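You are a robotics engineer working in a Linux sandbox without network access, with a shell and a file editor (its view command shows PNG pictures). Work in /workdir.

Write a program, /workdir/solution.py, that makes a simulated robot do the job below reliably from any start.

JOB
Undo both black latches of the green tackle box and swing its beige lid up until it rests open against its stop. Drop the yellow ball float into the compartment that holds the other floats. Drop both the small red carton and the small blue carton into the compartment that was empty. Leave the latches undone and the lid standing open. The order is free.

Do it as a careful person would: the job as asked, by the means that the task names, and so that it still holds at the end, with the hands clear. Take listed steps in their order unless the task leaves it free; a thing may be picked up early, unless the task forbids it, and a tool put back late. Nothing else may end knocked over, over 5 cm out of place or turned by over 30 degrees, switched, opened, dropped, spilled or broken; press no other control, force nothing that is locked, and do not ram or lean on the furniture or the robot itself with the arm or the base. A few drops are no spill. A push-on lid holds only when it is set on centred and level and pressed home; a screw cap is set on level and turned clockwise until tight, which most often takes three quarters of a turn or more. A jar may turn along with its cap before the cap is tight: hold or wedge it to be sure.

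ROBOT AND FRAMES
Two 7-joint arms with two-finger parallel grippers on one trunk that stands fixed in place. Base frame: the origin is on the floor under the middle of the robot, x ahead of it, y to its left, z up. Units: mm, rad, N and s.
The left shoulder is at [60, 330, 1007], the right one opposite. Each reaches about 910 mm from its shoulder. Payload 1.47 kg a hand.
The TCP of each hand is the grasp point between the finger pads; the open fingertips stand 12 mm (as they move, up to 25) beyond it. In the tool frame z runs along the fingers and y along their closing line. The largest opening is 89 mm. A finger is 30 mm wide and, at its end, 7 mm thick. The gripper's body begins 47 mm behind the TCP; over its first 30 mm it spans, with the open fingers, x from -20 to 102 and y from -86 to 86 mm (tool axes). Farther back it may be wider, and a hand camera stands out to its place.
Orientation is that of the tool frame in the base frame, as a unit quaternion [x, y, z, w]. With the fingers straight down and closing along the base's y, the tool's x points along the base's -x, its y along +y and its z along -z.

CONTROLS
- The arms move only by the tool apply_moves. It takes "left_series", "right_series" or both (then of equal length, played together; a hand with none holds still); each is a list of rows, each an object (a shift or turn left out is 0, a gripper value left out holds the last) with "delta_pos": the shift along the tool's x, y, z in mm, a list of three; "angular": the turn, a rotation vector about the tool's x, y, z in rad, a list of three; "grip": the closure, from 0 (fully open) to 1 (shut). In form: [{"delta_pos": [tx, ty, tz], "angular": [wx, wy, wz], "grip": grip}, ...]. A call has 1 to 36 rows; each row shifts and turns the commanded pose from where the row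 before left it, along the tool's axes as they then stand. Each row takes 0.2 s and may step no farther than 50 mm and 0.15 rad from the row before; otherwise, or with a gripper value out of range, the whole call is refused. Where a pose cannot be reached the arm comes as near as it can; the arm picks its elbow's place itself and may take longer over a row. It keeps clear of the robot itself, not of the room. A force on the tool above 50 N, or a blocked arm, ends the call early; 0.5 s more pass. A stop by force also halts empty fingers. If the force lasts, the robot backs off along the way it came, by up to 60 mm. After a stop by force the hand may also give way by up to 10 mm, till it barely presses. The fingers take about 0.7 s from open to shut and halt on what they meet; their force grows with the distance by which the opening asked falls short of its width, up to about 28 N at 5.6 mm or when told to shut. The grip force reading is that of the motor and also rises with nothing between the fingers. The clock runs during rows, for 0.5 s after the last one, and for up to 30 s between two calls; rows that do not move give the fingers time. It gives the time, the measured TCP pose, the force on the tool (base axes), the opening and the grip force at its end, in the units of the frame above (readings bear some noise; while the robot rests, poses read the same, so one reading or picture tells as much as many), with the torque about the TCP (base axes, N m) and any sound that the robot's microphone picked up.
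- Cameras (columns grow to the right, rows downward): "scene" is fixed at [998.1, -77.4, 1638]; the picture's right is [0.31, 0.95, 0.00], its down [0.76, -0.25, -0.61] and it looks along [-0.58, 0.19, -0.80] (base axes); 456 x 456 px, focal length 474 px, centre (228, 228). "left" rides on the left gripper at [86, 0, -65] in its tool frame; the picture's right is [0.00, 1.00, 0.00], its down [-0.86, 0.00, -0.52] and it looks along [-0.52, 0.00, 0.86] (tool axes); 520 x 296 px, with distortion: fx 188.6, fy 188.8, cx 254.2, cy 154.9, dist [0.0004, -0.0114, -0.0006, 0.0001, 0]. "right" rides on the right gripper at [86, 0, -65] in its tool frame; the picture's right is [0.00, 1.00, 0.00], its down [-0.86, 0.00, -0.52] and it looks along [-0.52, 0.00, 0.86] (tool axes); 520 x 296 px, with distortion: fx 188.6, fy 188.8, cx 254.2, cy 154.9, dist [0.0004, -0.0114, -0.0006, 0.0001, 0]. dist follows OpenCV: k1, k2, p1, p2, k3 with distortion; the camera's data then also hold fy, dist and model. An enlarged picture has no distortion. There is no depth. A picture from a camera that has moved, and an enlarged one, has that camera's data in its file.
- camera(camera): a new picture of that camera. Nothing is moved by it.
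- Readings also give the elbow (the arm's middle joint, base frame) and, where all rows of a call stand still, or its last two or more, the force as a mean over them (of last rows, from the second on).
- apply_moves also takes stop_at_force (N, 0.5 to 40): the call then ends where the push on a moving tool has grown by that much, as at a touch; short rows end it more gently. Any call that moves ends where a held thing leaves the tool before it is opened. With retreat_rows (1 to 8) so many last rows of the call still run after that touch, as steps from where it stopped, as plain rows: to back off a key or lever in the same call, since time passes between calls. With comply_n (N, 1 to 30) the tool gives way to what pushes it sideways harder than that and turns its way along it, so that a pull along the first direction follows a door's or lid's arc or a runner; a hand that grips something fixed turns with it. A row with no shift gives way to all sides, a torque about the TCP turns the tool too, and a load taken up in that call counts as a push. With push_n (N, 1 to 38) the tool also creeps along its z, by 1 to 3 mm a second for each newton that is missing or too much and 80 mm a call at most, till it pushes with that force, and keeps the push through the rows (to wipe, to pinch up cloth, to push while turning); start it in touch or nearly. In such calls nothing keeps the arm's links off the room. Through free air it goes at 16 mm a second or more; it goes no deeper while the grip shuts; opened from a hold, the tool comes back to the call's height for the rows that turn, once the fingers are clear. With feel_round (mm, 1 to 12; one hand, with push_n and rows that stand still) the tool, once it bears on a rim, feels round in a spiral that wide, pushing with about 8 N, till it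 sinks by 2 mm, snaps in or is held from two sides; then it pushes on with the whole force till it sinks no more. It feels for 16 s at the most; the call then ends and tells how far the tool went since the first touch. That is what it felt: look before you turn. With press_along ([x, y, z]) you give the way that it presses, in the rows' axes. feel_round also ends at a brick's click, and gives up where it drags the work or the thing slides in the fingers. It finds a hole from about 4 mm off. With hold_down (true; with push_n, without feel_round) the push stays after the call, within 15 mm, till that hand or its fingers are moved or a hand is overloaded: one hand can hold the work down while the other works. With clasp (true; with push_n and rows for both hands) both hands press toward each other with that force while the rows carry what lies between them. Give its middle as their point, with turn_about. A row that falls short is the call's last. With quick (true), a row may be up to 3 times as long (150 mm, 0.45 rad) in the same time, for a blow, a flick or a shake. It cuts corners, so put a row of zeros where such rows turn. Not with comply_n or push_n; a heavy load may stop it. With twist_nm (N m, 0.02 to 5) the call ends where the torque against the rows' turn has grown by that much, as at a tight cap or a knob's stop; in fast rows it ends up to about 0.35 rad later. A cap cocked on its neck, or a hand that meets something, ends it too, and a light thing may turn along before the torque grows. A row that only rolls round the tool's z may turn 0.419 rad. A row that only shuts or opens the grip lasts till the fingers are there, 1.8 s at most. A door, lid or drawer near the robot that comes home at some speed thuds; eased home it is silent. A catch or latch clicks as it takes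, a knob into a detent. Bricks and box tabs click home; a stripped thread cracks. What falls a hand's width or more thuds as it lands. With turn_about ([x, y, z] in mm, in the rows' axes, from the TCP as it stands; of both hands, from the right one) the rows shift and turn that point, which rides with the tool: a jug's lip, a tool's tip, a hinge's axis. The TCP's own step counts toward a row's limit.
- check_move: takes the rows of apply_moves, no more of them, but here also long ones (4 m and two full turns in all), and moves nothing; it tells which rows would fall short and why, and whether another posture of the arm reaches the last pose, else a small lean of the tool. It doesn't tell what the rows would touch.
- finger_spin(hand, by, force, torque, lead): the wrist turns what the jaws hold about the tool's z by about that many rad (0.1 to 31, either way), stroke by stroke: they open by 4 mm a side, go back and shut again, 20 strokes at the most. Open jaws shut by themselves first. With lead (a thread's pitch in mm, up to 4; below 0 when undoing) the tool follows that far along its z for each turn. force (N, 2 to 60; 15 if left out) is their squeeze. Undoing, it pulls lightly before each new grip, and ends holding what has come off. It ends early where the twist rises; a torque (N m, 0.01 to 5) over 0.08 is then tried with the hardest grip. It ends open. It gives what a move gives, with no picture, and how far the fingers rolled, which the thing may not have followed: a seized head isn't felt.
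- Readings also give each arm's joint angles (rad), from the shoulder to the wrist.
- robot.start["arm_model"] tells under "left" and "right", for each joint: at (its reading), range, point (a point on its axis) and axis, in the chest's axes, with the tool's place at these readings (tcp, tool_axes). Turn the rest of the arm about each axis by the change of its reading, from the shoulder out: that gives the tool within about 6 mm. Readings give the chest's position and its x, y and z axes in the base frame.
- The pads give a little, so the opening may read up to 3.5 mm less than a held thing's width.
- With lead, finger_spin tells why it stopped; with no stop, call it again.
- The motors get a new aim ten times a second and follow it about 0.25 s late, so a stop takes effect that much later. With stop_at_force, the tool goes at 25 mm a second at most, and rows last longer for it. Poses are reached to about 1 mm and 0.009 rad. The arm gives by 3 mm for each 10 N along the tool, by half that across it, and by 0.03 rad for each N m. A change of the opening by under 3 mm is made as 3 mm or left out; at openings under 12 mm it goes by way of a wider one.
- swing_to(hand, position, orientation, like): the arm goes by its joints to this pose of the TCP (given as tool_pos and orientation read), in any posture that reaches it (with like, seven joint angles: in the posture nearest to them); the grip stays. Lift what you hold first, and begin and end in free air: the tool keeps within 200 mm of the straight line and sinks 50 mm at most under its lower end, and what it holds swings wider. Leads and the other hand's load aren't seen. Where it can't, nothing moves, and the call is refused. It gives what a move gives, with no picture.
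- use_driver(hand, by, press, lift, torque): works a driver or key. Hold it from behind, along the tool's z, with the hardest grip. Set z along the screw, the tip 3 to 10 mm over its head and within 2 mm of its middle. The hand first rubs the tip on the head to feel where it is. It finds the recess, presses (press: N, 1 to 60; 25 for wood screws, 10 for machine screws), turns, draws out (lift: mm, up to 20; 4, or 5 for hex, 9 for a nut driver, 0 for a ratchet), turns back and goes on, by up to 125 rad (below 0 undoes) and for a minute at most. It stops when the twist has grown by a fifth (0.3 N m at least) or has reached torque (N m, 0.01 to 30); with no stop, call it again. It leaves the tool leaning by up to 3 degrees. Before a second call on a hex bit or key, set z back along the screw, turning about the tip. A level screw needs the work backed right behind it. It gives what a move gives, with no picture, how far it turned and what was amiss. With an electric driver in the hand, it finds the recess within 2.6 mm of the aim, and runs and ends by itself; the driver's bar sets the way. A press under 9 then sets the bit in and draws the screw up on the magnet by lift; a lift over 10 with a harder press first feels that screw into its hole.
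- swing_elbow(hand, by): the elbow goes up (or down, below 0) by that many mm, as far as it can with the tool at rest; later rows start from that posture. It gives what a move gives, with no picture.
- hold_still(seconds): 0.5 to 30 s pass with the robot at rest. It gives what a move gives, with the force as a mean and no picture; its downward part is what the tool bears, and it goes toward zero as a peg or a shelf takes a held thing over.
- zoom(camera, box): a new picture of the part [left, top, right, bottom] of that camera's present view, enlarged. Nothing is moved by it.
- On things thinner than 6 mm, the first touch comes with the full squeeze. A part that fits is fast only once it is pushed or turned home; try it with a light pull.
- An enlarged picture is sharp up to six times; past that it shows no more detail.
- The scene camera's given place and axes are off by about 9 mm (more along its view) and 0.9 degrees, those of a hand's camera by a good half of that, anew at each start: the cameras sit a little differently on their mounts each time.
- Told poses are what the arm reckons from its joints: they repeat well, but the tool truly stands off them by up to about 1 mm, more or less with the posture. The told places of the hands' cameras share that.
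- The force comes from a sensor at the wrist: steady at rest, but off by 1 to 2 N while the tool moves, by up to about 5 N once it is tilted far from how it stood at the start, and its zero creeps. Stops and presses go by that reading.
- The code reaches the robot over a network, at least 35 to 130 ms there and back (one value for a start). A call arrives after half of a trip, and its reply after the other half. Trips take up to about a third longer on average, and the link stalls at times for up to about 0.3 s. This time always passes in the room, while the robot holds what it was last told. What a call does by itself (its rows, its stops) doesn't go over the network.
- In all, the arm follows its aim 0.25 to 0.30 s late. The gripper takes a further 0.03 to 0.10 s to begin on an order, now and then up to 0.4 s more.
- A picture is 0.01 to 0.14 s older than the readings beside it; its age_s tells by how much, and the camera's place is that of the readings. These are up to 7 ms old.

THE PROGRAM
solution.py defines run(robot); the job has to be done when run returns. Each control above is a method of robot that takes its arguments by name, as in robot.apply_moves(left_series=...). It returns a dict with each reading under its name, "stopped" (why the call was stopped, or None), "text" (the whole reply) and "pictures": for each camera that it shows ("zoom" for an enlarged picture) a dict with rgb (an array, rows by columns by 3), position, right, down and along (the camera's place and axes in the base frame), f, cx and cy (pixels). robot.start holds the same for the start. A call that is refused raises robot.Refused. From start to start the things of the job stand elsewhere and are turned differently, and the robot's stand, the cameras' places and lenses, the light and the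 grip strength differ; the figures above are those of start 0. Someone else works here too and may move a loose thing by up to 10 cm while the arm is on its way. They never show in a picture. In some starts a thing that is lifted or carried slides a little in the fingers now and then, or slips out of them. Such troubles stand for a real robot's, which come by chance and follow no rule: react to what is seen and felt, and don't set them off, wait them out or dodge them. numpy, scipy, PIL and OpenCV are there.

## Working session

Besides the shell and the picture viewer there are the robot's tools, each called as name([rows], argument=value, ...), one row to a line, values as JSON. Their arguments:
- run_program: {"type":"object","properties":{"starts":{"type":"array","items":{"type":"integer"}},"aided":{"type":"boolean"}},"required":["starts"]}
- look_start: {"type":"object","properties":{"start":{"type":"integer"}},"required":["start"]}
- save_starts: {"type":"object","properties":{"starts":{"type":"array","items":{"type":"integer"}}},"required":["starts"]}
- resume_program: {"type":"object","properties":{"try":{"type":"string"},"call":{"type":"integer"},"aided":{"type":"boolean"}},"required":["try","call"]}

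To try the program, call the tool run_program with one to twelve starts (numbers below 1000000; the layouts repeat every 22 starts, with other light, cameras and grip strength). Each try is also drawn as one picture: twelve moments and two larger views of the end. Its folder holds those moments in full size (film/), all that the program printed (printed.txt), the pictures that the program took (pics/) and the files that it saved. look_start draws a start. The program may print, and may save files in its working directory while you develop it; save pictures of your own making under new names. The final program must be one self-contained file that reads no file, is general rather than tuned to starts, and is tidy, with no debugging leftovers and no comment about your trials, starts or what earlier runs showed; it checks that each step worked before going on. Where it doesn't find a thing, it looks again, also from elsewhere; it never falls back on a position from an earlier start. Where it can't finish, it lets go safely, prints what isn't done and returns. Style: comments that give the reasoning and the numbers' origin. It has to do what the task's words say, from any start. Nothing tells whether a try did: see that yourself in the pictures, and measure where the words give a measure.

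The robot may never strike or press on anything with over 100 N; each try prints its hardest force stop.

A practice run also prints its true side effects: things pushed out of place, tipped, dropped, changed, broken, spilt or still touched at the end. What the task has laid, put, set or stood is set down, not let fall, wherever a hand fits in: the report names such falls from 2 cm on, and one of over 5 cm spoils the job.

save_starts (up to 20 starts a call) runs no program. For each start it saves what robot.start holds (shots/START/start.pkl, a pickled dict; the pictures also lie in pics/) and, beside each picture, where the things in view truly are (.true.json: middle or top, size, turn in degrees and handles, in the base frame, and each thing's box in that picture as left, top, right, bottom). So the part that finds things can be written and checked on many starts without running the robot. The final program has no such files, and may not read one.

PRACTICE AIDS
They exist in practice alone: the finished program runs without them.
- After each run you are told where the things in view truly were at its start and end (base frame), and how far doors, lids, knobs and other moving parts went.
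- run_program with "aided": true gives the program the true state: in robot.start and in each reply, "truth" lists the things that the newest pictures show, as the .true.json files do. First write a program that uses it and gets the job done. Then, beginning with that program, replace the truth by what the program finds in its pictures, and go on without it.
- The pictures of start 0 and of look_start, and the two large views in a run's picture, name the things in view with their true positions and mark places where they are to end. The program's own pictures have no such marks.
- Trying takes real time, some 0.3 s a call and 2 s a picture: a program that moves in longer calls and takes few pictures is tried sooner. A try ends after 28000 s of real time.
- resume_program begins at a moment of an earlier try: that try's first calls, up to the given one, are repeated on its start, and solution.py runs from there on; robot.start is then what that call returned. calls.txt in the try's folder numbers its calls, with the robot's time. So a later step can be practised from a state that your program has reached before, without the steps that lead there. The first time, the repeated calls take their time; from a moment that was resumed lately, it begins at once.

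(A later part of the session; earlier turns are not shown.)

```bash
cd /workdir && cat src/a_geometry.py src/c_hand.py
```

```text
"""Open the tackle box and put the yellow float and the two cartons into it.

The hand cameras find the box, and their mounts are calibrated on its lid. One hand pins the
light box down while the other pulls a latch off. The lid is swung up by its tab. Each loose
thing is then looked at closely, gripped lightly and set down on the floor of its compartment.
Every step is checked in a new picture and repeated if it did not work.

Lengths are in mm, angles in degrees, forces in N.
"""
import heapq
from contextlib import suppress
from functools import lru_cache
from itertools import islice, product

import cv2
import numpy as np
from scipy.ndimage import gaussian_filter1d, map_coordinates
from scipy.optimize import least_squares, minimize
from scipy.spatial.transform import Rotation


class Trouble(Exception):
    """A step did not work; the text tells why."""


# ------------------------------------------------------------------------------------ geometry

UP = np.array([0.0, 0.0, 1.0])
DOWN = np.diag([-1.0, 1.0, -1.0])  # tool axes with the fingers down, closing along y


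def turn(x=0.0, y=0.0, z=0.0):
    """The matrix of a rotation vector."""
    return cv2.Rodrigues(np.radians([x, y, z], dtype=float))[0]


def angle_between(axes, other):
    return np.degrees(Rotation.from_matrix(axes.T @ other).magnitude())


class Frame:
    """A place with axes; a @ b is the frame that stands at b within a."""

    def __init__(self, place=(0, 0, 0), axes=np.eye(3)):
        self.place = np.array(place, float)
        self.axes = axes

    def __matmul__(self, other):
        return Frame(self.out(other.place), self.axes @ other.axes)

    def out(self, points):
        return np.asarray(points) @ self.axes.T + self.place

    def into(self, points):
        return (np.asarray(points) - self.place) @ self.axes

    def inverse(self):
        return Frame(self.into([0, 0, 0]), self.axes.T)

    def shifted(self, by):
        return Frame(self.place + by, self.axes)

    def backed(self, by):
        """A tool pose drawn back along its fingers."""
        return self.shifted(-by * self.axes[:, 2])

    def heading(self):
        return np.degrees(np.arctan2(self.axes[1, 0], self.axes[0, 0]))


def level(x, y, z, heading):
    return Frame((x, y, z), turn(z=heading))


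class Solid:
    """A cuboid of the given half sizes, grown by a radius (a ball if the sizes are nil)."""

    def __init__(self, frame, half, radius=0.0):
        self.frame, self.half, self.radius = frame, np.array(half, float), radius

    def within(self, frame):
        return Solid(frame @ self.frame, self.half, self.radius)

    def corners(self):
        return self.frame.out(np.array(list(product((-1, 1), repeat=3))) * (self.half + self.radius))

    def distance(self, points):
        beyond = np.abs(self.frame.into(points)) - self.half
        return np.linalg.norm(np.maximum(beyond, 0), axis=-1) - self.radius

    def surface(self, spacing):
        """Points that cover the surface."""
        size = self.half + self.radius
        steps = [np.linspace(-1, 1, int(np.ceil(2 * s / spacing)) + 1) for s in size]
        cube = np.stack(np.meshgrid(*steps), -1).reshape(-1, 3)
        shell = cube[np.abs(cube).max(1) == 1]
        round_part = self.radius * shell / np.linalg.norm(shell, axis=1, keepdims=True)
        return self.frame.out(shell * self.half + round_part)

    def hides(self, eye, points, margin):
        """Which sight lines from the eye to the points pass through it (the slab test)."""
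        start = self.frame.into(eye)
        way = self.frame.into(points) - start + 1e-9
        size = self.half + self.radius + margin
        one, other = (-size - start) / way, (size - start) / way
        enter, leave = np.minimum(one, other).max(-1), np.maximum(one, other).min(-1)
        return (enter < leave) & (enter < 1) & (enter > 0)


def block(x, y, z):
    """The solid that fills these three ranges."""
    ranges = np.array([x, y, z], float)
    return Solid(Frame(ranges.mean(1)), np.ptp(ranges, axis=1) / 2)


class Space:
    """Distances to a set of solids, kept in a grid so that many poses can be tried quickly."""

    CELL = 2.0
    FAR = 14.0  # more room than this is of no further use

    def __init__(self, frame, solids):
        self.frame = frame
        solids = [solid.within(frame.inverse()) for solid in solids]
        corners = np.concatenate([solid.corners() for solid in solids])
        self.low = corners.min(0) - self.FAR - self.CELL
        self.grid = np.full(self.cells(corners.max(0) + self.FAR) + 2, self.FAR, np.float32)
        for solid in solids:
            first = self.cells(solid.corners().min(0) - self.FAR)
            last = self.cells(solid.corners().max(0) + self.FAR)
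            part = tuple(slice(a, b + 1) for a, b in zip(first, last))
            points = np.moveaxis(np.mgrid[part], 0, -1) * self.CELL + self.low
            self.grid[part] = np.minimum(self.grid[part], solid.distance(points))

    def cells(self, points):
        return np.rint((points - self.low) / self.CELL).astype(np.int32)

    def gap(self, points):
        """The least distance to any solid for each cloud in points (..., n, 3)."""
        cells = np.moveaxis(self.cells(self.frame.into(points)), -1, 0)
        return self.grid.take(np.ravel_multi_index(cells, self.grid.shape, mode="clip")).min(-1)


# ------------------------------------------------------------------------------- the gripper

FULL_OPENING = 88.7  # the reading of the open gripper
CAMERA_PLACE = np.array([86.0, 0.0, -65.0])  # in the tool frame, from the robot's data sheet


def tip_length(opening):
    """How far the fingertips stand beyond the TCP: they swing on 55 mm links, from 12 to 25."""
    return np.sqrt(55.0 ** 2 - (opening / 2 - 9.0) ** 2) - 30.0


def finger_solids(opening):
    """Pads, their backing and the outer links of both fingers, as measured on the gripper."""
    face, tip = opening / 2, tip_length(opening)
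    openings = (0, 44, 62, FULL_OPENING)
    knuckle = np.array([0, np.interp(opening, openings, (51, 70, 76, 85)),
                        np.interp(opening, openings, (-36, -48, -54, -67))])
    finger = [block((-15, 15), (face, face + 7), (tip - 39, tip)),
              block((-9, 9), (face, face + 13), (tip - 45, tip - 8)),
              block((-13, 13), (face + 4, face + 16), (tip - 51, tip - 39))]
    for start, end in (([0, face + 14, tip - 41], knuckle), (knuckle, [0, 50, -85])):
        way = np.subtract(end, start)
        link = block((-9, 9), (0, np.linalg.norm(way)), (-10, 0))
        finger.append(link.within(Frame(start, turn(x=np.degrees(np.arctan2(way[2], way[1]))))))
    return finger + [solid.within(Frame(axes=turn(z=180))) for solid in finger]


HAND_BODY = [block((-28, 28), (-50, 50), (-80, -46)),  # palm
             block((-37, 37), (-50, 50), (-150, -80)),  # motor housing
             block((-57, -30), (-16, 16), (-116, -79)),  # connector box
             block((72, 106), (-15, 15), (-97, -65)),  # camera
             block((33, 72), (-15, 15), (-125, -90)),  # its strut
             block((-45, 45), (-45, 45), (-260, -150))]  # wrist


@lru_cache(maxsize=None)
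def hand_points(opening):
    """The hand's surface; the fingers densely enough that no wall passes between the points."""
    return np.concatenate([solid.surface(7) for solid in finger_solids(opening)]
                          + [solid.surface(18) for solid in HAND_BODY])


# ------------------------------------------------------------------------------------ the box
# Sizes as measured on the box. Its frame lies on the table under its middle; x runs from the
# latches to the hinge.

HALF_DEPTH, HALF_WIDTH, RIM, FLOOR, WALL = 85.0, 155.0, 62.0, 4.0, 4.0
LID_TOP = 70.0
HINGE = (87.0, 0.0, RIM)
LID_STOP = 104.0  # the angle at which the lid rests against its stop
TAB_REACH, TAB_WIDTH = 181.0, 60.0  # from the hinge to the middle of the lid's tab; its width
LATCH_PIVOT_X, LATCH_Y, LATCH_PIVOT_Z = -89.0, 95.0, 43.0
LATCH_STOP = 80.0  # the angle of a latch that is folded right out
BAYS = (-102.0, 0.0, 102.0)  # y of the three compartments' middles
BAY_HALF = np.array([81.0, 49.0])


class Box:
    def __init__(self, frame):
        self.frame = frame
        self.lid = 0.0
        self.latches = {1: 0.0, -1: 0.0}  # by side: 1 is the left one

    def hinge(self, angle):
        return self.frame @ Frame(HINGE, turn(y=angle))

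    def lid_solids(self, angle):
        plate = block((-172, -2), (-HALF_WIDTH, HALF_WIDTH), (0, LID_TOP - RIM))
        tab = block((-189, -172), (-TAB_WIDTH / 2, TAB_WIDTH / 2), (2, LID_TOP - RIM))
        return [solid.within(self.hinge(angle)) for solid in (plate, tab)]

    def latch_solids(self, side, angle):
        """A latch is a T: an upright plate, and a cap that reaches over the lid."""
        pivot = self.frame @ Frame((LATCH_PIVOT_X, side * LATCH_Y, LATCH_PIVOT_Z), turn(y=-angle))
        plate, cap = block((-2, 2), (-17, 17), (-3, 32)), block((-11, 11), (-17, 17), (28, 32))
        return [solid.within(pivot) for solid in (plate, cap)]

    def wall_solids(self):
        depth, width, height = (-HALF_DEPTH, HALF_DEPTH), (-HALF_WIDTH, HALF_WIDTH), (0, RIM)
        walls = [block((x, x + WALL), width, height) for x in (-HALF_DEPTH, BAY_HALF[0])]
        walls += [block(depth, (y, y + WALL), height)
                  for y in (-HALF_WIDTH, *(bay + BAY_HALF[1] for bay in BAYS))]
        walls += [block((-93, -HALF_DEPTH), (y - 24, y + 24), (37, 49))  # the latches' bearings
                  for y in (-LATCH_Y, LATCH_Y)]
        return [solid.within(self.frame) for solid in walls]

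    def solids(self):
        solids = self.wall_solids() + self.lid_solids(self.lid)
        for side, angle in self.latches.items():
            solids += self.latch_solids(side, angle)
        return solids

    def bay_at(self, point):
        """The compartment that lies under a point, or None."""
        x, y, _ = self.frame.into(point)
        if abs(x) > HALF_DEPTH or abs(y) > HALF_WIDTH:
            return None
        return min(BAYS, key=lambda bay: abs(bay - y))

    def ground_at(self, point):
        """The height of the table, or of the box's floor, under a point."""
        return self.frame.place[2] + (0.0 if self.bay_at(point) is None else FLOOR)


# ------------------------------------------------------------------------------------ the arms

MAX_ROWS, ROW_STEP, ROW_TURN = 36, 45.0, 8.0  # a little under the limits of apply_moves
ELBOW_UP = [0, -0.2, 0, 2.0, 0, 1.5, -2.3]  # joint angles (rad) of an arm that lies in an upright plane
SQUEEZE = 3.0  # the opening asked lies this far under a thing's width: about half the full force
TOUCH = 3.0  # the least push that stands clear of the force reading's 1 to 2 N of error


class Dropped(Trouble):
    """What the hand held has left it."""


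def tool_axes(spin, lean=(0.0, 0.0)):
    """Fingers down, spun about the vertical, then leant so that they point along lean (x, y)."""
    return turn(x=lean[1], y=-lean[0]) @ turn(z=spin) @ DOWN


class Hand:
    def __init__(self, robot, name):
        self.robot, self.name = robot, name
        self.side = 1 if name == "left" else -1
        self.shoulder = np.add(robot.start["chest position"], robot.start["arm_model"][name]["point"][0])
        # At rest the hand is clear of the other arm, and its camera has the table's middle in view.
        self.rest = Frame(self.shoulder + (340, 0, 100), tool_axes(25 * self.side, (0, -22 * self.side)))
        self.eye = Eye(robot.start["pictures"][name])
        self.load = None  # the solid that it holds, in the tool frame
        self.read(robot.start)
        self.aim = self.pose  # rows count from the commanded pose, which is not reported

    def read(self, reply):
        axes = Rotation.from_quat(reply[self.name + "_orientation"]).as_matrix()
        self.pose = Frame(reply[self.name + "_tool_pos"], axes)
        self.opening = reply[self.name + "_gripper_width"]
        self.force = np.array(reply[self.name + "_wrist_force"])

    def send(self, rows, **how):
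        reply = self.robot.apply_moves(**{self.name + "_series": rows}, **how)
        self.read(reply)
        return reply["stopped"]

    def unfold(self):
        """Go to rest with the elbow up. In the posture in which the arm starts, the first joint
        meets its stop before the stretched arm gets across the robot's middle."""
        try:
            self.read(self.robot.swing_to(hand=self.name, position=self.rest.place.tolist(), like=ELBOW_UP,
                                          orientation=Rotation.from_matrix(self.rest.axes).as_quat().tolist()))
            self.aim = self.pose
        except self.robot.Refused:
            self.move(self.rest)

    def solids(self):
        return [solid.within(self.pose) for solid in finger_solids(self.opening) + HAND_BODY]

    def points(self, opening=None):
        cloud = hand_points(round(self.opening if opening is None else opening))
        return cloud if self.load is None else np.concatenate([cloud, self.load.surface(6)])

    def attitude(self, axes):
        """Lean (x, y) and spin as tool_axes takes them. The spin is counted within the wrist's own
        range (see least_spin), so that a turn from one attitude to another never crosses its stop."""
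        flat = axes[:2, 2]
        lean = flat / (np.linalg.norm(flat) + 1e-12) * np.degrees(np.arccos(np.clip(-axes[2, 2], -1, 1)))
        spin = Frame(axes=turn(x=lean[1], y=-lean[0]).T @ axes @ DOWN).heading()
        middle = 120 * self.side
        return np.array([*lean, (spin - middle + 180) % 360 - 180 + middle])

    def outward(self, point):
        """The level direction from the shoulder; fingers that lean this way reach farther."""
        way = (point - self.shoulder)[:2]
        return way / np.linalg.norm(way)

    def least_spin(self, places):
        """By the arm's model, the wrist is 7 degrees from its stop when the hand's camera is on the
        shoulder's side. From there the left hand spins to the left, the right one to the right."""
        way = places - self.shoulder
        return self.side * np.degrees(np.arctan2(way[..., 1], way[..., 0])) + 5

    def may_reach(self, places, axes):
        """A quick guess, which check_move has to confirm. By the arm's model the wrist lies 247
        behind the TCP and 76 to the side, and 649 from the shoulder at the most."""
        wrist = places - 247 * axes[:, 2] - self.shoulder
        along = wrist @ axes[:, 2]
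        across = np.linalg.norm(wrist - along[..., None] * axes[:, 2], axis=-1)
        spun = self.side * self.attitude(axes)[2] - self.least_spin(places)
        return (np.hypot(along, across - 76) < 636) & (spun > 0) & (spun < 270)

    def steps(self, way, step, swing):
        """The poses from the present aim through those of way, in steps of at most this size."""
        poses = [self.aim]
        for goal in way:
            start, first = poses[-1].place, self.attitude(poses[-1].axes)
            shift, change = goal.place - start, self.attitude(goal.axes) - first
            count = max(np.linalg.norm(shift) / step, (np.hypot(*change[:2]) + abs(change[2])) / swing)
            for share in np.linspace(0, 1, int(count) + 2)[1:]:
                *lean, spin = first + share * change
                poses.append(Frame(start + share * shift, tool_axes(spin, lean)))
        return poses

    def rows(self, way, step, swing):
        poses = self.steps(way, step, swing)
        moves = [before.inverse() @ after for before, after in zip(poses, poses[1:])]
        return [{"delta_pos": move.place.tolist(), "angular": Rotation.from_matrix(move.axes).as_rotvec().tolist()}
                for move in moves]

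    def reaches(self, *way):
        rows = self.rows(way, 250, 30)
        try:
            return "every row is in reach" in self.robot.check_move(**{self.name + "_series": rows})["text"]
        except self.robot.Refused:
            return False

    def move(self, *way, step=ROW_STEP, opening=None, touch=None):
        """Go through these poses. Returns whether a push of touch newtons ended the move."""
        rows = self.rows(way, step, ROW_TURN)
        if opening is not None:
            rows[0]["grip"] = float(np.clip(1 - opening / FULL_OPENING, 0, 1))
        how = {} if touch is None else {"stop_at_force": touch}
        for first in range(0, len(rows), MAX_ROWS):
            stopped = self.send(rows[first:first + MAX_ROWS], **how)
            if stopped:
                break
        off = np.linalg.norm(self.pose.place - way[-1].place)
        arrived = not stopped and off < 2.5 and angle_between(self.pose.axes, way[-1].axes) < 1.2
        self.aim = way[-1] if arrived else self.pose
        if stopped and "left the tool" in stopped:
            raise Dropped(f"it slipped out of the {self.name} hand")
        if stopped and (touch is None or "as much as was asked" not in stopped):
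            raise Trouble(f"the {self.name} arm was stopped: {stopped}")
        if not stopped and off > 45:  # less than that is the give of an arm that has been pressing
            raise Trouble(f"the {self.name} arm fell {off:.0f} mm short")
        return bool(stopped)

    def grip(self, opening):
        self.send([{"grip": float(np.clip(1 - opening / FULL_OPENING, 0, 1))}])

    def pinches(self, width):
        """Whether fingers that were told to squeeze a thing of this width have halted on it."""
        return width - SQUEEZE + 1 < self.opening < width + 4

    def photo(self, others=()):
        data = self.robot.camera(camera=self.name)["pictures"][self.name]
        fingers = [solid.within(self.pose) for solid in finger_solids(self.opening)]
        return Picture(data, self.eye, fingers + list(others))

    def viewpoint(self, target, distance, spin, lean):
        """The pose that shows a target in the part of the picture above the fingers, which is
        about 20 degrees off their direction."""
        axes = tool_axes(spin, lean)
        return Frame(target - axes @ (turn(y=-20) @ UP * distance + CAMERA_PLACE), axes)


# ------------------------------------------------------------------------- choosing the grips

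ROOMY, TIGHT = 8.0, 2.0  # clearances: places are known to about 2 mm, so 8 is as good as any
RELEASE = 8.0  # how far the fingers open to let go
CARRY_RISE = RIM + 25  # how high the underside of a carried thing stays


def cheapest_first(options, judge):
    """Yield results in order of cost, judging no more options than needed.

    options are (cost, arguments); judge(*arguments) gives (further cost, result) or None.
    """
    heap = [(cost, number, False, arguments) for number, (cost, arguments) in enumerate(options)]
    heapq.heapify(heap)
    while heap:
        cost, number, judged, item = heapq.heappop(heap)
        if judged:
            yield item
        elif verdict := judge(*item):
            heapq.heappush(heap, (cost + verdict[0], number, True, verdict[1]))


def cramp(gap):
    """The cost of a narrow clearance; one unit of cost is about 8 degrees of lean."""
    return np.where(gap < TIGHT, np.inf, 1.5 * np.maximum(0, ROOMY - gap))


class Grasp:
    def __init__(self, pose, width, opening, way_out):
        self.pose, self.width, self.opening, self.way_out = pose, width, opening, way_out
        self.ready = pose.backed(60)

    def shift(self, by):
        self.pose, self.way_out = self.pose.shifted(by), [pose.shifted(by) for pose in self.way_out]


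def way_out_from(solid, box):
    """The shifts that lift a thing to the carrying height, out from under a latch if need be."""
    column = solid.surface(6) + np.arange(0, 60, 6)[:, None, None] * UP
    latches = [part for side, angle in box.latches.items() for part in box.latch_solids(side, angle)]
    out = np.zeros(3)
    while box.bay_at(solid.frame.place) is None and min(part.distance(column + out).min() for part in latches) < 4:
        out -= 5 * box.frame.axes[:, 0]
    top = out + (box.frame.place[2] + CARRY_RISE - solid.corners()[:, 2].min()) * UP
    return [out + 3 * UP, top] if out.any() else [top]


def grasps(hand, solid, box, space):
    """Ways to grip a thing, the plainest and roomiest first."""
    size = solid.half + solid.radius
    ground = solid.frame.place[2] - size[2]
    shifts = way_out_from(solid, box)
    sweep = np.concatenate([np.linspace(a, b, 8) for a, b in zip([np.zeros(3)] + shifts, shifts)])

    def judge(flat, width, pitch, roll, slide, slack):
        axes, shut, wide = flat @ turn(y=pitch) @ turn(x=roll), round(width), round(width + 2 * slack)
        # The tips go 10 mm past the thing's middle, but stay 3.5 mm off the ground.
        pose = Frame(solid.frame.place + slide * flat[:, 0], axes).backed(tip_length(shut) - 10)
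        short = max(0, (ground + 3.5 - pose.out(hand_points(shut))[:, 2].min()) / -axes[2, 2])
        pose = pose.backed(short)
        if short > (6 if solid.radius else 13) or not hand.may_reach(pose.place, axes):
            return None
        way_in = pose.out(hand_points(wide)) - np.arange(0, 61, 12)[:, None, None] * axes[:, 2]
        gap = min(space.gap(way_in).min(), space.gap(pose.out(hand_points(shut)) + sweep[:, None]).min())
        if gap < TIGHT:
            return None
        return float(cramp(gap)), Grasp(pose, width, wide, [pose.shifted(shift) for shift in shifts])

    options = []
    for spin in range(0, 360, 15 if solid.radius else 90):
        flat = solid.frame.axes @ turn(z=spin) @ DOWN
        length, width = 2 * (size[:2] if spin % 180 == 0 else size[1::-1])
        turning = abs(hand.attitude(flat)[2] - 90 * hand.side) / 120
        slides = [slide for slide in (0, 6, -6, 12, -12) if abs(slide) <= length / 2 - 9]
        for pitch, roll, slide, slack in product((0, 12, -12, 24, -24, 36, -36), (0, 15, -15) if solid.radius else (0,),
                                                 slides, (9, 5)):
            cost = turning + width / 16 + abs(pitch) / 8 + abs(roll) / 5 + abs(slide) / 3 + (9 - slack) * 0.75
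            options.append((cost, (flat, width, pitch, roll, slide, slack)))
    return cheapest_first(options, judge)


def landings(hand, load, width, box, bay, space, leave_room):
    """Poses in which to let go of a load in a compartment, the best first.

    The open linkage is wider than a compartment, so the fingers must close roughly along it.
    Walls and neighbours all stand on the floor: where the last pose is clear, so is the way down.
    With leave_room the load goes to the far end, since another is to follow.
    """
    spots = plane(np.arange(-64, 65, 4), bay + np.arange(-32, 33, 4), FLOOR).reshape(-1, 3)
    wish = 0.13 * (64 - spots[:, 0]) if leave_room else 0.005 * np.abs(spots[:, 0])
    spots = box.frame.out(spots)
    upright = load.frame.axes.T  # tool axes in which the load lies as it lay before
    surface, fingers = load.surface(6) - load.frame.place, hand_points(round(width + RELEASE)) - load.frame.place

    def judge(spin, lean, fall):
        axes = turn(x=lean[1], y=-lean[0]) @ turn(z=spin) @ upright
        body, cloud = surface @ axes.T, fingers @ axes.T
        middles = spots + (fall - min(body[:, 2].min(), cloud[:, 2].min() - 2)) * UP
        places = middles - axes @ load.frame.place
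        cost = np.where(hand.may_reach(places, axes), wish, np.inf)
        gap = space.gap(middles[:, None] + body)
        fit = np.isfinite(cost + cramp(gap))
        gap[fit] = np.minimum(gap[fit], space.gap(middles[fit, None] + cloud))
        cost += cramp(gap) - 0.05 * gap + 0.05 * Space.FAR
        return (cost.min(), Frame(places[cost.argmin()], axes)) if np.isfinite(cost.min()) else None

    ways = [hand.outward(spots.mean(0)), *(box.frame.axes[:2, :2] @ way for way in ((1, 0), (0, 1), (0, -1)))]
    leans = [np.zeros(2)] + [way * angle for way in ways for angle in (8, 16, 24)]
    along = box.frame.heading() + 90 * hand.side - hand.attitude(upright)[2]
    options = [(abs(skew) / 30 + np.linalg.norm(lean) / 8 + (fall - 1) / 4, (along + skew, lean, fall))
               for skew, lean, fall in product(range(-45, 46, 15), leans, (1, 7, 13))]
    return cheapest_first(options, judge)
```

```bash
cd /workdir && cat src/b_vision.py
```

```text
# ------------------------------------------------------------------------------------- seeing
# Colours are judged by log(red / green) and log(blue / green), after a white balance on the
# grey room: shade does not change these. The limits lie about midway between the table (0, 0)
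# and the colour, which is given beside each.

def beige(red, blue):  # (0.0, -0.17)
    return (np.abs(red) < 0.11) & (blue < -0.08) & (blue > -0.35)


def green(red, blue):  # (-0.25, -0.15)
    return (red < -0.10) & (blue < 0.06)


def yellow(red, blue):  # (0.1, -1.6)
    return (np.abs(red) < 0.3) & (blue < -0.6)


def carton_red(red, blue):  # (0.9, -0.15), paler where the white print blurs into it
    return (red > 0.33) & (blue > -0.55)


def carton_blue(red, blue):  # (-0.7, 0.5)
    return (red < -0.2) & (blue > 0.17)


def float_paint(red, blue):  # any strong warm colour: red, orange, yellow
    return red - blue > 0.6


def tints(rgb):
    logs = np.log(rgb + 7.0)  # the offset keeps the grain of black pixels from counting as colour
    return logs[..., 0] - logs[..., 1], logs[..., 2] - logs[..., 1]


class Eye:
    """What is learnt about one camera: its colour cast and how it sits on its mount."""

    def __init__(self, data):
        rgb = data["rgb"].reshape(-1, 3).astype(float)
        rgb = rgb[(rgb.min(1) > 30) & (rgb.max(1) < 245)]
        self.white = np.median(rgb / rgb[:, 1:2], axis=0)
        self.mount = np.zeros(6)  # shift and turn in the camera's own axes
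        self.doubt = 10.0  # how far a sight line may be off at the fingers


class Picture:
    def __init__(self, data, eye, screens=()):
        """screens: solids that ride with the camera and hide part of the room."""
        self.eye, self.screens = eye, list(screens)
        self.rgb = (data["rgb"] / eye.white).astype(np.float32)
        self.told = Frame(data["position"], np.column_stack([data["right"], data["down"], data["along"]]))
        self.focal = np.array([data["f"], data.get("fy", data["f"])])
        self.centre = np.array([data["cx"], data["cy"]]) - 0.5  # as an array index
        self.dist = np.array(data.get("dist", np.zeros(5)), float)

    def camera(self, mount=None):
        mount = self.eye.mount if mount is None else mount
        return self.told @ Frame(mount[:3], turn(*mount[3:]))

    def pixels(self, points, mount=None):
        local = self.camera(mount).into(points)
        # The lens formula holds only near the field of view; clipped points still land outside it.
        x, y = (np.clip(local[..., i] / np.maximum(local[..., 2], 1.0), -1.7, 1.7) for i in (0, 1))
        k1, k2, p1, p2, k3 = self.dist
        r = x * x + y * y
        gain = 1 + r * (k1 + r * (k2 + r * k3))
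        bent = np.stack([x * gain + 2 * p1 * x * y + p2 * (r + 2 * x * x),
                         y * gain + 2 * p2 * x * y + p1 * (r + 2 * y * y)], -1)
        return bent * self.focal + self.centre

    def on_plane(self, pixels, height):
        """Where the sight lines through these pixels meet a level plane."""
        pixels = np.asarray(pixels, float)
        bent = ((pixels - self.centre) / self.focal).reshape(-1, 1, 2)
        flat = cv2.undistortPoints(bent, np.eye(3), self.dist).reshape(pixels.shape)
        camera = self.camera()
        rays = np.concatenate([flat, np.ones_like(flat[..., :1])], -1) @ camera.axes.T
        return camera.place + rays * (height - camera.place[2]) / np.minimum(rays[..., 2:], -1e-3)

    def sees(self, points, solids=()):
        pixels = self.pixels(points)
        seen = np.all((pixels > 1) & (pixels < np.array(self.rgb.shape[1::-1]) - 2), axis=-1)
        for solid in self.screens:
            seen &= ~solid.hides(self.camera().place, points, self.eye.doubt)
        for solid in solids:
            seen &= ~solid.hides(self.camera().place, points, 0.5)
        return seen

    def colours(self, points):
        """The colours at a two-dimensional array of points."""
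        return cv2.remap(self.rgb, self.pixels(points).astype(np.float32), None, cv2.INTER_LINEAR)

    def votes(self, points, colour, solids=()):
        """1 where a point has the colour, -1 where it has not, 0 where it cannot be seen."""
        return np.where(colour(*tints(self.colours(points))), 1.0, -1.0) * self.sees(points, solids)


def plane(xs, ys, height):
    """A two-dimensional array of points; rows follow x."""
    x, y = np.meshgrid(xs, ys, indexing="ij")
    return np.stack([x, y, np.full(x.shape, float(height))], -1)


def box_top(is_open):
    """The colour that the box shows from above, and at what height."""
    return (green, RIM) if is_open else (beige, LID_TOP)


def search_box(pictures, table_heights, is_open):
    """The box's rough frame, or None: the best box-sized rectangle in a view from above."""
    colour, rise = box_top(is_open)
    cell, band = 5.0, 20.0
    xs, ys = np.arange(300, 1000, cell), np.arange(-600, 600, cell)  # all that the arms reach
    around = plane(np.arange(-200, 201, cell), np.arange(-200, 201, cell), 0)
    best, best_score = None, 0.4  # a perfect match scores 1
    for table in table_heights:
        votes = sum(picture.votes(plane(xs, ys, table + rise), colour) for picture in pictures)
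        votes = np.sign(votes).astype(np.float32)
        for heading in range(-40, 41, 4):
            beyond = (np.abs(around @ turn(z=heading))[..., :2] - (HALF_DEPTH, HALF_WIDTH)).max(-1)
            inside, ring = beyond < 0, (beyond >= 0) & (beyond < band)
            scores = cv2.filter2D(votes, -1, (inside / inside.sum() - ring / ring.sum()) / 2)
            i, j = np.unravel_index(scores.argmax(), scores.shape)
            if scores[i, j] > best_score:
                best, best_score = level(xs[i], ys[j], table, heading), scores[i, j]
    return best


def outline_marks(picture, frame, is_open, reach):
    """Short pieces of the box's outline, and where the picture shows each of them.

    The outline is that of the lid or, once that is up, of the green body. Returns the pieces'
    middles (box frame), the pixels, the outward directions in the picture and how many pieces
    are in view. reach is how many pixels to either side are searched.
    """
    along = np.arange(-135.0, 136, 15)
    front = along[(is_open | (np.abs(along) > 40)) & (np.abs(np.abs(along) - LATCH_Y) > 27)]  # no tab or latch
    back = [] if is_open else along  # the foot of the open lid would be taken for the back rim
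    pieces = np.array([(HALF_DEPTH, y, 1, 0) for y in back] + [(-HALF_DEPTH, y, -1, 0) for y in front]
                      + [(x, side * HALF_WIDTH, 0, side) for x in np.arange(-67.5, 68, 15) for side in (1, -1)])
    # A side that faces the camera adds its lower edge to the outline, any other its upper one.
    facing = np.sum((frame.into(picture.camera().place)[:2] - pieces[:, :2]) * pieces[:, 2:], axis=1) > 0
    low, high = (0.0, RIM) if is_open else (RIM, LID_TOP)
    middles = np.column_stack([pieces[:, :2], np.where(facing, low, high)])
    ways = np.column_stack([-pieces[:, 3], pieces[:, 2], np.zeros(len(pieces))])
    points = frame.out(middles[:, None] + ways[:, None] * np.linspace(-7, 7, 9)[:, None])
    pixels, seen = picture.pixels(points), picture.sees(points).all(1)
    normals = (pixels[:, -1] - pixels[:, 0])[:, ::-1] * (1, -1)
    normals /= np.linalg.norm(normals, axis=1, keepdims=True) + 1e-9
    normals *= np.sign(np.sum((pixels[:, 4] - picture.pixels(frame.place + high * UP)) * normals, 1))[:, None]

    offsets = np.arange(-reach - 3, reach + 3.1, 0.25)
    across = (pixels[:, :, None] + normals[:, None, None] * offsets[:, None])[..., ::-1]
    profiles = np.stack([map_coordinates(picture.rgb[..., c], np.moveaxis(across, -1, 0), mode="nearest").mean(1)
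                         for c in range(3)], -1)
    if is_open:  # shadows and inner edges have more contrast than the outline, but no change of tint
        slopes = 40 * gaussian_filter1d(tints(profiles)[0], 4, axis=1, order=1)
    elif reach > 2:  # far off, only the lid's own colour tells its edge from others
        slopes = -gaussian_filter1d(profiles[..., 1] - profiles[..., 2], 4, axis=1, order=1)
    else:  # close by, the whole contrast is sharper
        slopes = np.linalg.norm(gaussian_filter1d(profiles, 2, axis=1, order=1), axis=-1)
    slopes, offsets = slopes[:, 12:-12], offsets[12:-12]
    found = offsets[slopes.argmax(1)]
    good = seen & (np.abs(found) < reach) & (slopes.max(1) > 0.25)  # a grey level per pixel
    return middles[good], (pixels[:, 4] + normals * found[:, None])[good], normals[good], seen.sum()


def fit_box(pictures, guess, is_open, calibrate=False):
    """The box's frame to about a millimetre, or None if the outline is not where guessed.

    With calibrate, the table's height and the cameras' mounts are fitted too: a mount error
    turns with the hand, so pictures from different sides tell it apart from the box's place.
    """
    eyes = list({id(picture.eye): picture.eye for picture in pictures}.values())
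    values = np.concatenate([guess.place, [guess.heading()]] + [eye.mount for eye in eyes])
    mount_spread = np.tile([6, 6, 6, 0.6, 0.6, 0.6], len(eyes))  # from the robot's data sheet
    free = np.arange(len(values)) if calibrate else np.array([0, 1, 3])

    def misses(trial):
        values[free] = trial
        frame, mounts = level(*values[:4]), values[4:].reshape(-1, 6)
        return [np.sum((picture.pixels(frame.out(middles), mounts[eyes.index(picture.eye)]) - found) * normals, 1)
                for picture, (middles, found, normals, _) in zip(pictures, marks)]

    for reach in (14, 8, 4, 2, 1.5):
        marks = [outline_marks(picture, level(*values[:4]), is_open, reach) for picture in pictures]
        if sum(len(mark[0]) for mark in marks) < 12:
            return None
        best = least_squares(lambda trial: np.concatenate(misses(trial) + [0.3 * values[4:] / mount_spread]),
                             values[free], loss="soft_l1", f_scale=0.4).x
        agree = np.abs(np.concatenate(misses(best))) < 1.0
        for eye, mount in zip(eyes, values[4:].reshape(-1, 6)):
            eye.mount = mount.copy()
    frame, (colour, rise) = level(*values[:4]), box_top(is_open)
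    top = frame.out(plane(np.arange(-75, 76, 10), np.arange(-145, 146, 10), rise))
    on_ends = np.abs(np.concatenate([mark[0][:, 1] for mark in marks])) == HALF_WIDTH
    if (sum(picture.votes(top, colour).sum() for picture in pictures) > 0
            and agree.sum() > 0.6 * sum(mark[3] for mark in marks)
            and min(sum(agree & on_ends), sum(agree & ~on_ends)) >= 5):
        return frame
    return None


def covered(picture, solids):
    """The pixels that these solids would cover."""
    canvas = np.zeros(picture.rgb.shape[:2], np.uint8)
    for solid in solids:
        hull = cv2.convexHull(np.rint(picture.pixels(solid.corners()) * 16).astype(np.int32))
        cv2.fillConvexPoly(canvas, hull, 1, shift=4)
    return canvas > 0


def best_angle(picture, votes, solids_at, angles):
    """The angle at which a hinged part would cover the most votes."""
    return angles[np.argmax([votes[covered(picture, solids_at(angle))].sum() for angle in angles])]


def lid_angle(picture, box):
    rows, columns = picture.rgb.shape[:2]
    pixels = plane(np.arange(rows), np.arange(columns), 0)[..., 1::-1]
    clear = picture.sees(picture.on_plane(pixels, box.frame.place[2]))
    votes = np.where(beige(*tints(cv2.blur(picture.rgb, (3, 3)))), 1, -1) * clear
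    return best_angle(picture, votes, box.lid_solids, np.arange(0.0, 115))


def latch_angle(picture, box, side):
    """A latch is about 0.4 times as bright as the table before it; dark green tells nothing."""
    ahead = box.frame.out(plane(np.arange(-150, -90, 3), side * LATCH_Y + np.arange(-70, 70, 3), 0))
    table = picture.colours(ahead).mean(2)[picture.sees(ahead)]
    if not len(table):
        return box.latches[side]
    dark = picture.rgb.mean(2) < 0.65 * np.median(table)
    votes = np.where(dark, ~green(*tints(picture.rgb)), -1)
    return best_angle(picture, votes, lambda angle: box.latch_solids(side, angle), np.arange(0, LATCH_STOP + 1, 5))


class Thing:
    """A loose thing: its colour, the ways it can lie, and where it was last seen."""

    def __init__(self, name, colour, shapes):
        self.name, self.colour, self.shapes = name, colour, shapes
        self.solid, self.match = None, 0.0


BALL_RADIUS, BALL_STEM = 15.0, 7.0  # the floats, as measured
BALL = [Solid(Frame(), (0, 0, 0), BALL_RADIUS)]
CARTON = [Solid(Frame(), half) for half in ((26, 18, 10), (26, 10, 18), (18, 10, 26))]  # 52 x 36 x 20


def blobs(picture, thing, table):
    """The places of patches that have a thing's colour and roughly its size."""
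    mask = cv2.morphologyEx(thing.colour(*tints(picture.rgb)).astype(np.uint8), cv2.MORPH_CLOSE, np.ones((3, 3)))
    size = 2 * np.linalg.norm(thing.shapes[0].half) + 2 * thing.shapes[0].radius
    places = []
    for contour in cv2.findContours(mask, cv2.RETR_EXTERNAL, cv2.CHAIN_APPROX_SIMPLE)[0]:
        middle, radius = cv2.minEnclosingCircle(contour)
        place = picture.on_plane(middle, table + 12)
        across = 2 * radius * picture.camera().into(place)[2] / picture.focal[0]
        if radius > 2 and 0.45 * size < across < 1.8 * size and picture.sees(place):
            places.append(place)
    return places


class Patch:
    """A thing's patch of colour round a point, against which outlines are tried."""

    CELL, CELLS = 0.6, 200  # a square of 120 mm that faces the camera
    GLARE = 165  # the table stays darker than this; a lamp's glare whites out any paint

    def __init__(self, picture, colour, point, solids):
        self.eye = picture.camera().place
        sight = point - self.eye
        self.depth = np.linalg.norm(sight)
        self.face = Frame(self.eye, Rotation.align_vectors([sight], [UP])[0].as_matrix())
        steps = (np.arange(self.CELLS) - self.CELLS / 2) * self.CELL
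        points = self.face.out(plane(steps, steps, self.depth))
        # Only what lies nearer than the thing can hide it.
        upper = self.eye + (points - self.eye) * (point[2] + 5 - self.eye[2]) / (points[..., 2:] - self.eye[2])
        colours = picture.colours(points)
        self.seen = picture.sees(upper, solids) & (colours.mean(-1) < self.GLARE)
        painted = colour(*tints(colours)) & picture.sees(points)
        painted = cv2.morphologyEx(painted.astype(np.uint8), cv2.MORPH_OPEN, np.ones((3, 3)))
        labels = cv2.connectedComponents(cv2.dilate(painted, np.ones((7, 7))))[1] * painted
        near = np.hypot(*np.meshgrid(steps, steps)) < 24
        counts = np.bincount(labels[near], minlength=2)[1:]
        cells = np.argwhere(labels == 1 + counts.argmax())
        self.middle = self.face.out([*(cells.mean(0) - self.CELLS / 2) * self.CELL, self.depth]) if len(cells) else point
        # Wood and cork pass for red at a stretch; a part of the true paint passes even if paled.
        paled = colour(*(0.6 * tint for tint in tints(colours)))
        self.vivid = len(cells) > 0 and paled[tuple(cells.T)].mean() > 0.2
        self.seen |= painted > 0
        self.filled = self.fill(cells) & self.seen  # the things are convex: this closes up their print

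    def fill(self, cells):
        canvas = np.zeros((self.CELLS, self.CELLS), np.uint8)
        if len(cells):
            cv2.fillConvexPoly(canvas, cv2.convexHull(np.rint(cells[:, ::-1] * 16).astype(np.int32)), 1, shift=4)
        return canvas > 0

    def match(self, points):
        """Overlap over union between the patch and the outline of these points, 0 to 1."""
        local = self.face.into(points)
        outline = self.fill(local[:, :2] / local[:, 2:] * self.depth / self.CELL + self.CELLS / 2)
        # What is hidden counts a little against it: a mere corner is no good evidence.
        union = np.count_nonzero((outline | self.filled) & self.seen) + 0.25 * np.count_nonzero(outline & ~self.seen)
        return np.count_nonzero(outline & self.filled) / (union + 1)


SPHERE = Solid(Frame(), (0, 0, 0), 1.0).surface(0.1)


def paint(solid, eye, tilt):
    """Points whose outline is that of a thing's coloured part. A float is white below its
    equator and has a stem on top; tilt (x, y) tells how it has rolled."""
    if not solid.radius:
        return solid.corners()
    pole, view = turn(*tilt)[:, 2], eye - solid.frame.place
    cap = solid.radius * SPHERE[(SPHERE @ pole >= 0) & (SPHERE @ view > solid.radius)]
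    stem = pole * (solid.radius + BALL_STEM - 4) + 4 * SPHERE[::40]
    return solid.frame.place + np.concatenate([cap, stem[stem @ view > -4 * np.linalg.norm(view)]])


def climb(score, start, steps):
    """The values near start that score best, and that score."""
    simplex = np.vstack([start, start + np.diag(steps)])
    found = minimize(lambda values: -score(values), start, method="Nelder-Mead",
                     options={"initial_simplex": simplex, "xatol": 0.2, "fatol": 0.002})
    return found.x, -found.fun


def fit_thing(picture, thing, point, box):
    """How a thing lies near a point: its solid, and how well that matches the picture."""
    patch = Patch(picture, thing.colour, point, box.solids())
    sight = patch.middle - patch.eye
    best, best_match = None, 0.0
    for shape in thing.shapes if patch.vivid else ():
        height = box.ground_at(point) + shape.half[2] + shape.radius
        x, y, _ = patch.eye + sight * (height - patch.eye[2]) / sight[2]

        def lying(values):  # x, y and a carton's heading or a float's tilt
            return shape.within(level(values[0], values[1], height, 0 if shape.radius else values[2]))

        def score(values):  # a float is taken to be upright unless the picture shows otherwise
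            cost = 0.0006 * np.linalg.norm(values[2:]) if shape.radius else 0.0
            return patch.match(paint(lying(values), patch.eye, values[2:])) - cost

        if shape.radius:
            values, match = max((climb(score, (x, y, *tilt), (3, 3, 25, 25))
                                 for tilt in ((0, 0), (60, 0), (-30, 50), (-30, -50))), key=lambda fit: fit[1])
        else:
            heading = max(range(0, 180, 10), key=lambda angle: score((x, y, angle)))
            values, match = climb(score, (x, y, heading), (3, 3, 6))
        if match > best_match:
            best, best_match = lying(values), match
    return best, best_match


def sightings(picture, thing, box):
    """(match, solid) for all that looks like the thing within the arms' reach, the best first."""
    places = [place for place in blobs(picture, thing, box.frame.place[2])
              if 300 < place[0] < 900 and abs(place[1]) < 700]
    fits = [fit_thing(picture, thing, place, box)[::-1] for place in places]
    return sorted((fit for fit in fits if fit[0] > 0), key=lambda fit: -fit[0])


def fit_load(picture, thing, pose, load):
    """How a thing sits between the pads now (tool frame), and how well that matches.

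    Flat pads leave it free only to slide along them and to tilt about the closing line.
    """
    patch = Patch(picture, thing.colour, pose.out(load.frame.place), [])

    def slid(values):
        axes = load.frame.axes if load.radius else turn(y=values[2]) @ load.frame.axes
        return Solid(Frame(load.frame.place + (values[0], 0, values[1]), axes), load.half, load.radius)

    def score(values):  # the small cost leaves alone what the picture does not show
        cost = 0.006 * np.linalg.norm(values[:2]) + (0.0006 if load.radius else 0.002) * np.linalg.norm(values[2:])
        return patch.match(paint(slid(values).within(pose), patch.eye, values[2:])) - cost

    steps = (4, 4, 25, 25) if load.radius else (4, 4, 8)
    values, match = climb(score, np.zeros(len(steps)), steps)
    return slid(values), match


def bay_contents(picture, box, bay):
    """The floats in a compartment as solids, and the share of its floor that is not bare."""
    xs, ys = np.arange(-BAY_HALF[0], BAY_HALF[0] + 1), bay + np.arange(-BAY_HALF[1], BAY_HALF[1] + 1)
    inner = box.frame.out(plane(xs[6:-6], ys[6:-6], FLOOR + 5))
    bare = picture.votes(inner, green, box.wall_solids())
    taken = cv2.morphologyEx((bare < 0).astype(np.uint8), cv2.MORPH_OPEN, np.ones((5, 5)))

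    points = box.frame.out(plane(xs, ys, FLOOR + BALL_RADIUS))
    painted = (picture.votes(points, float_paint, box.wall_solids()) > 0).astype(np.float32)
    disc = cv2.getStructuringElement(cv2.MORPH_ELLIPSE, (int(2 * BALL_RADIUS) + 1,) * 2).astype(np.float32)
    floats = []
    while True:
        cover = cv2.filter2D(painted, -1, disc / disc.sum(), borderType=cv2.BORDER_CONSTANT)
        if cover.max() < 0.4:  # a float on its side still shows half a disc of paint
            return floats, taken.sum() / max(1, np.count_nonzero(bare))
        row, column = np.unravel_index(cover.argmax(), cover.shape)
        cv2.circle(painted, (int(column), int(row)), int(BALL_RADIUS) + 5, 0, -1)
        solid, _ = fit_thing(picture, Thing("float", float_paint, BALL), points[row, column], box)
        if solid is not None:
            floats.append(solid)
```

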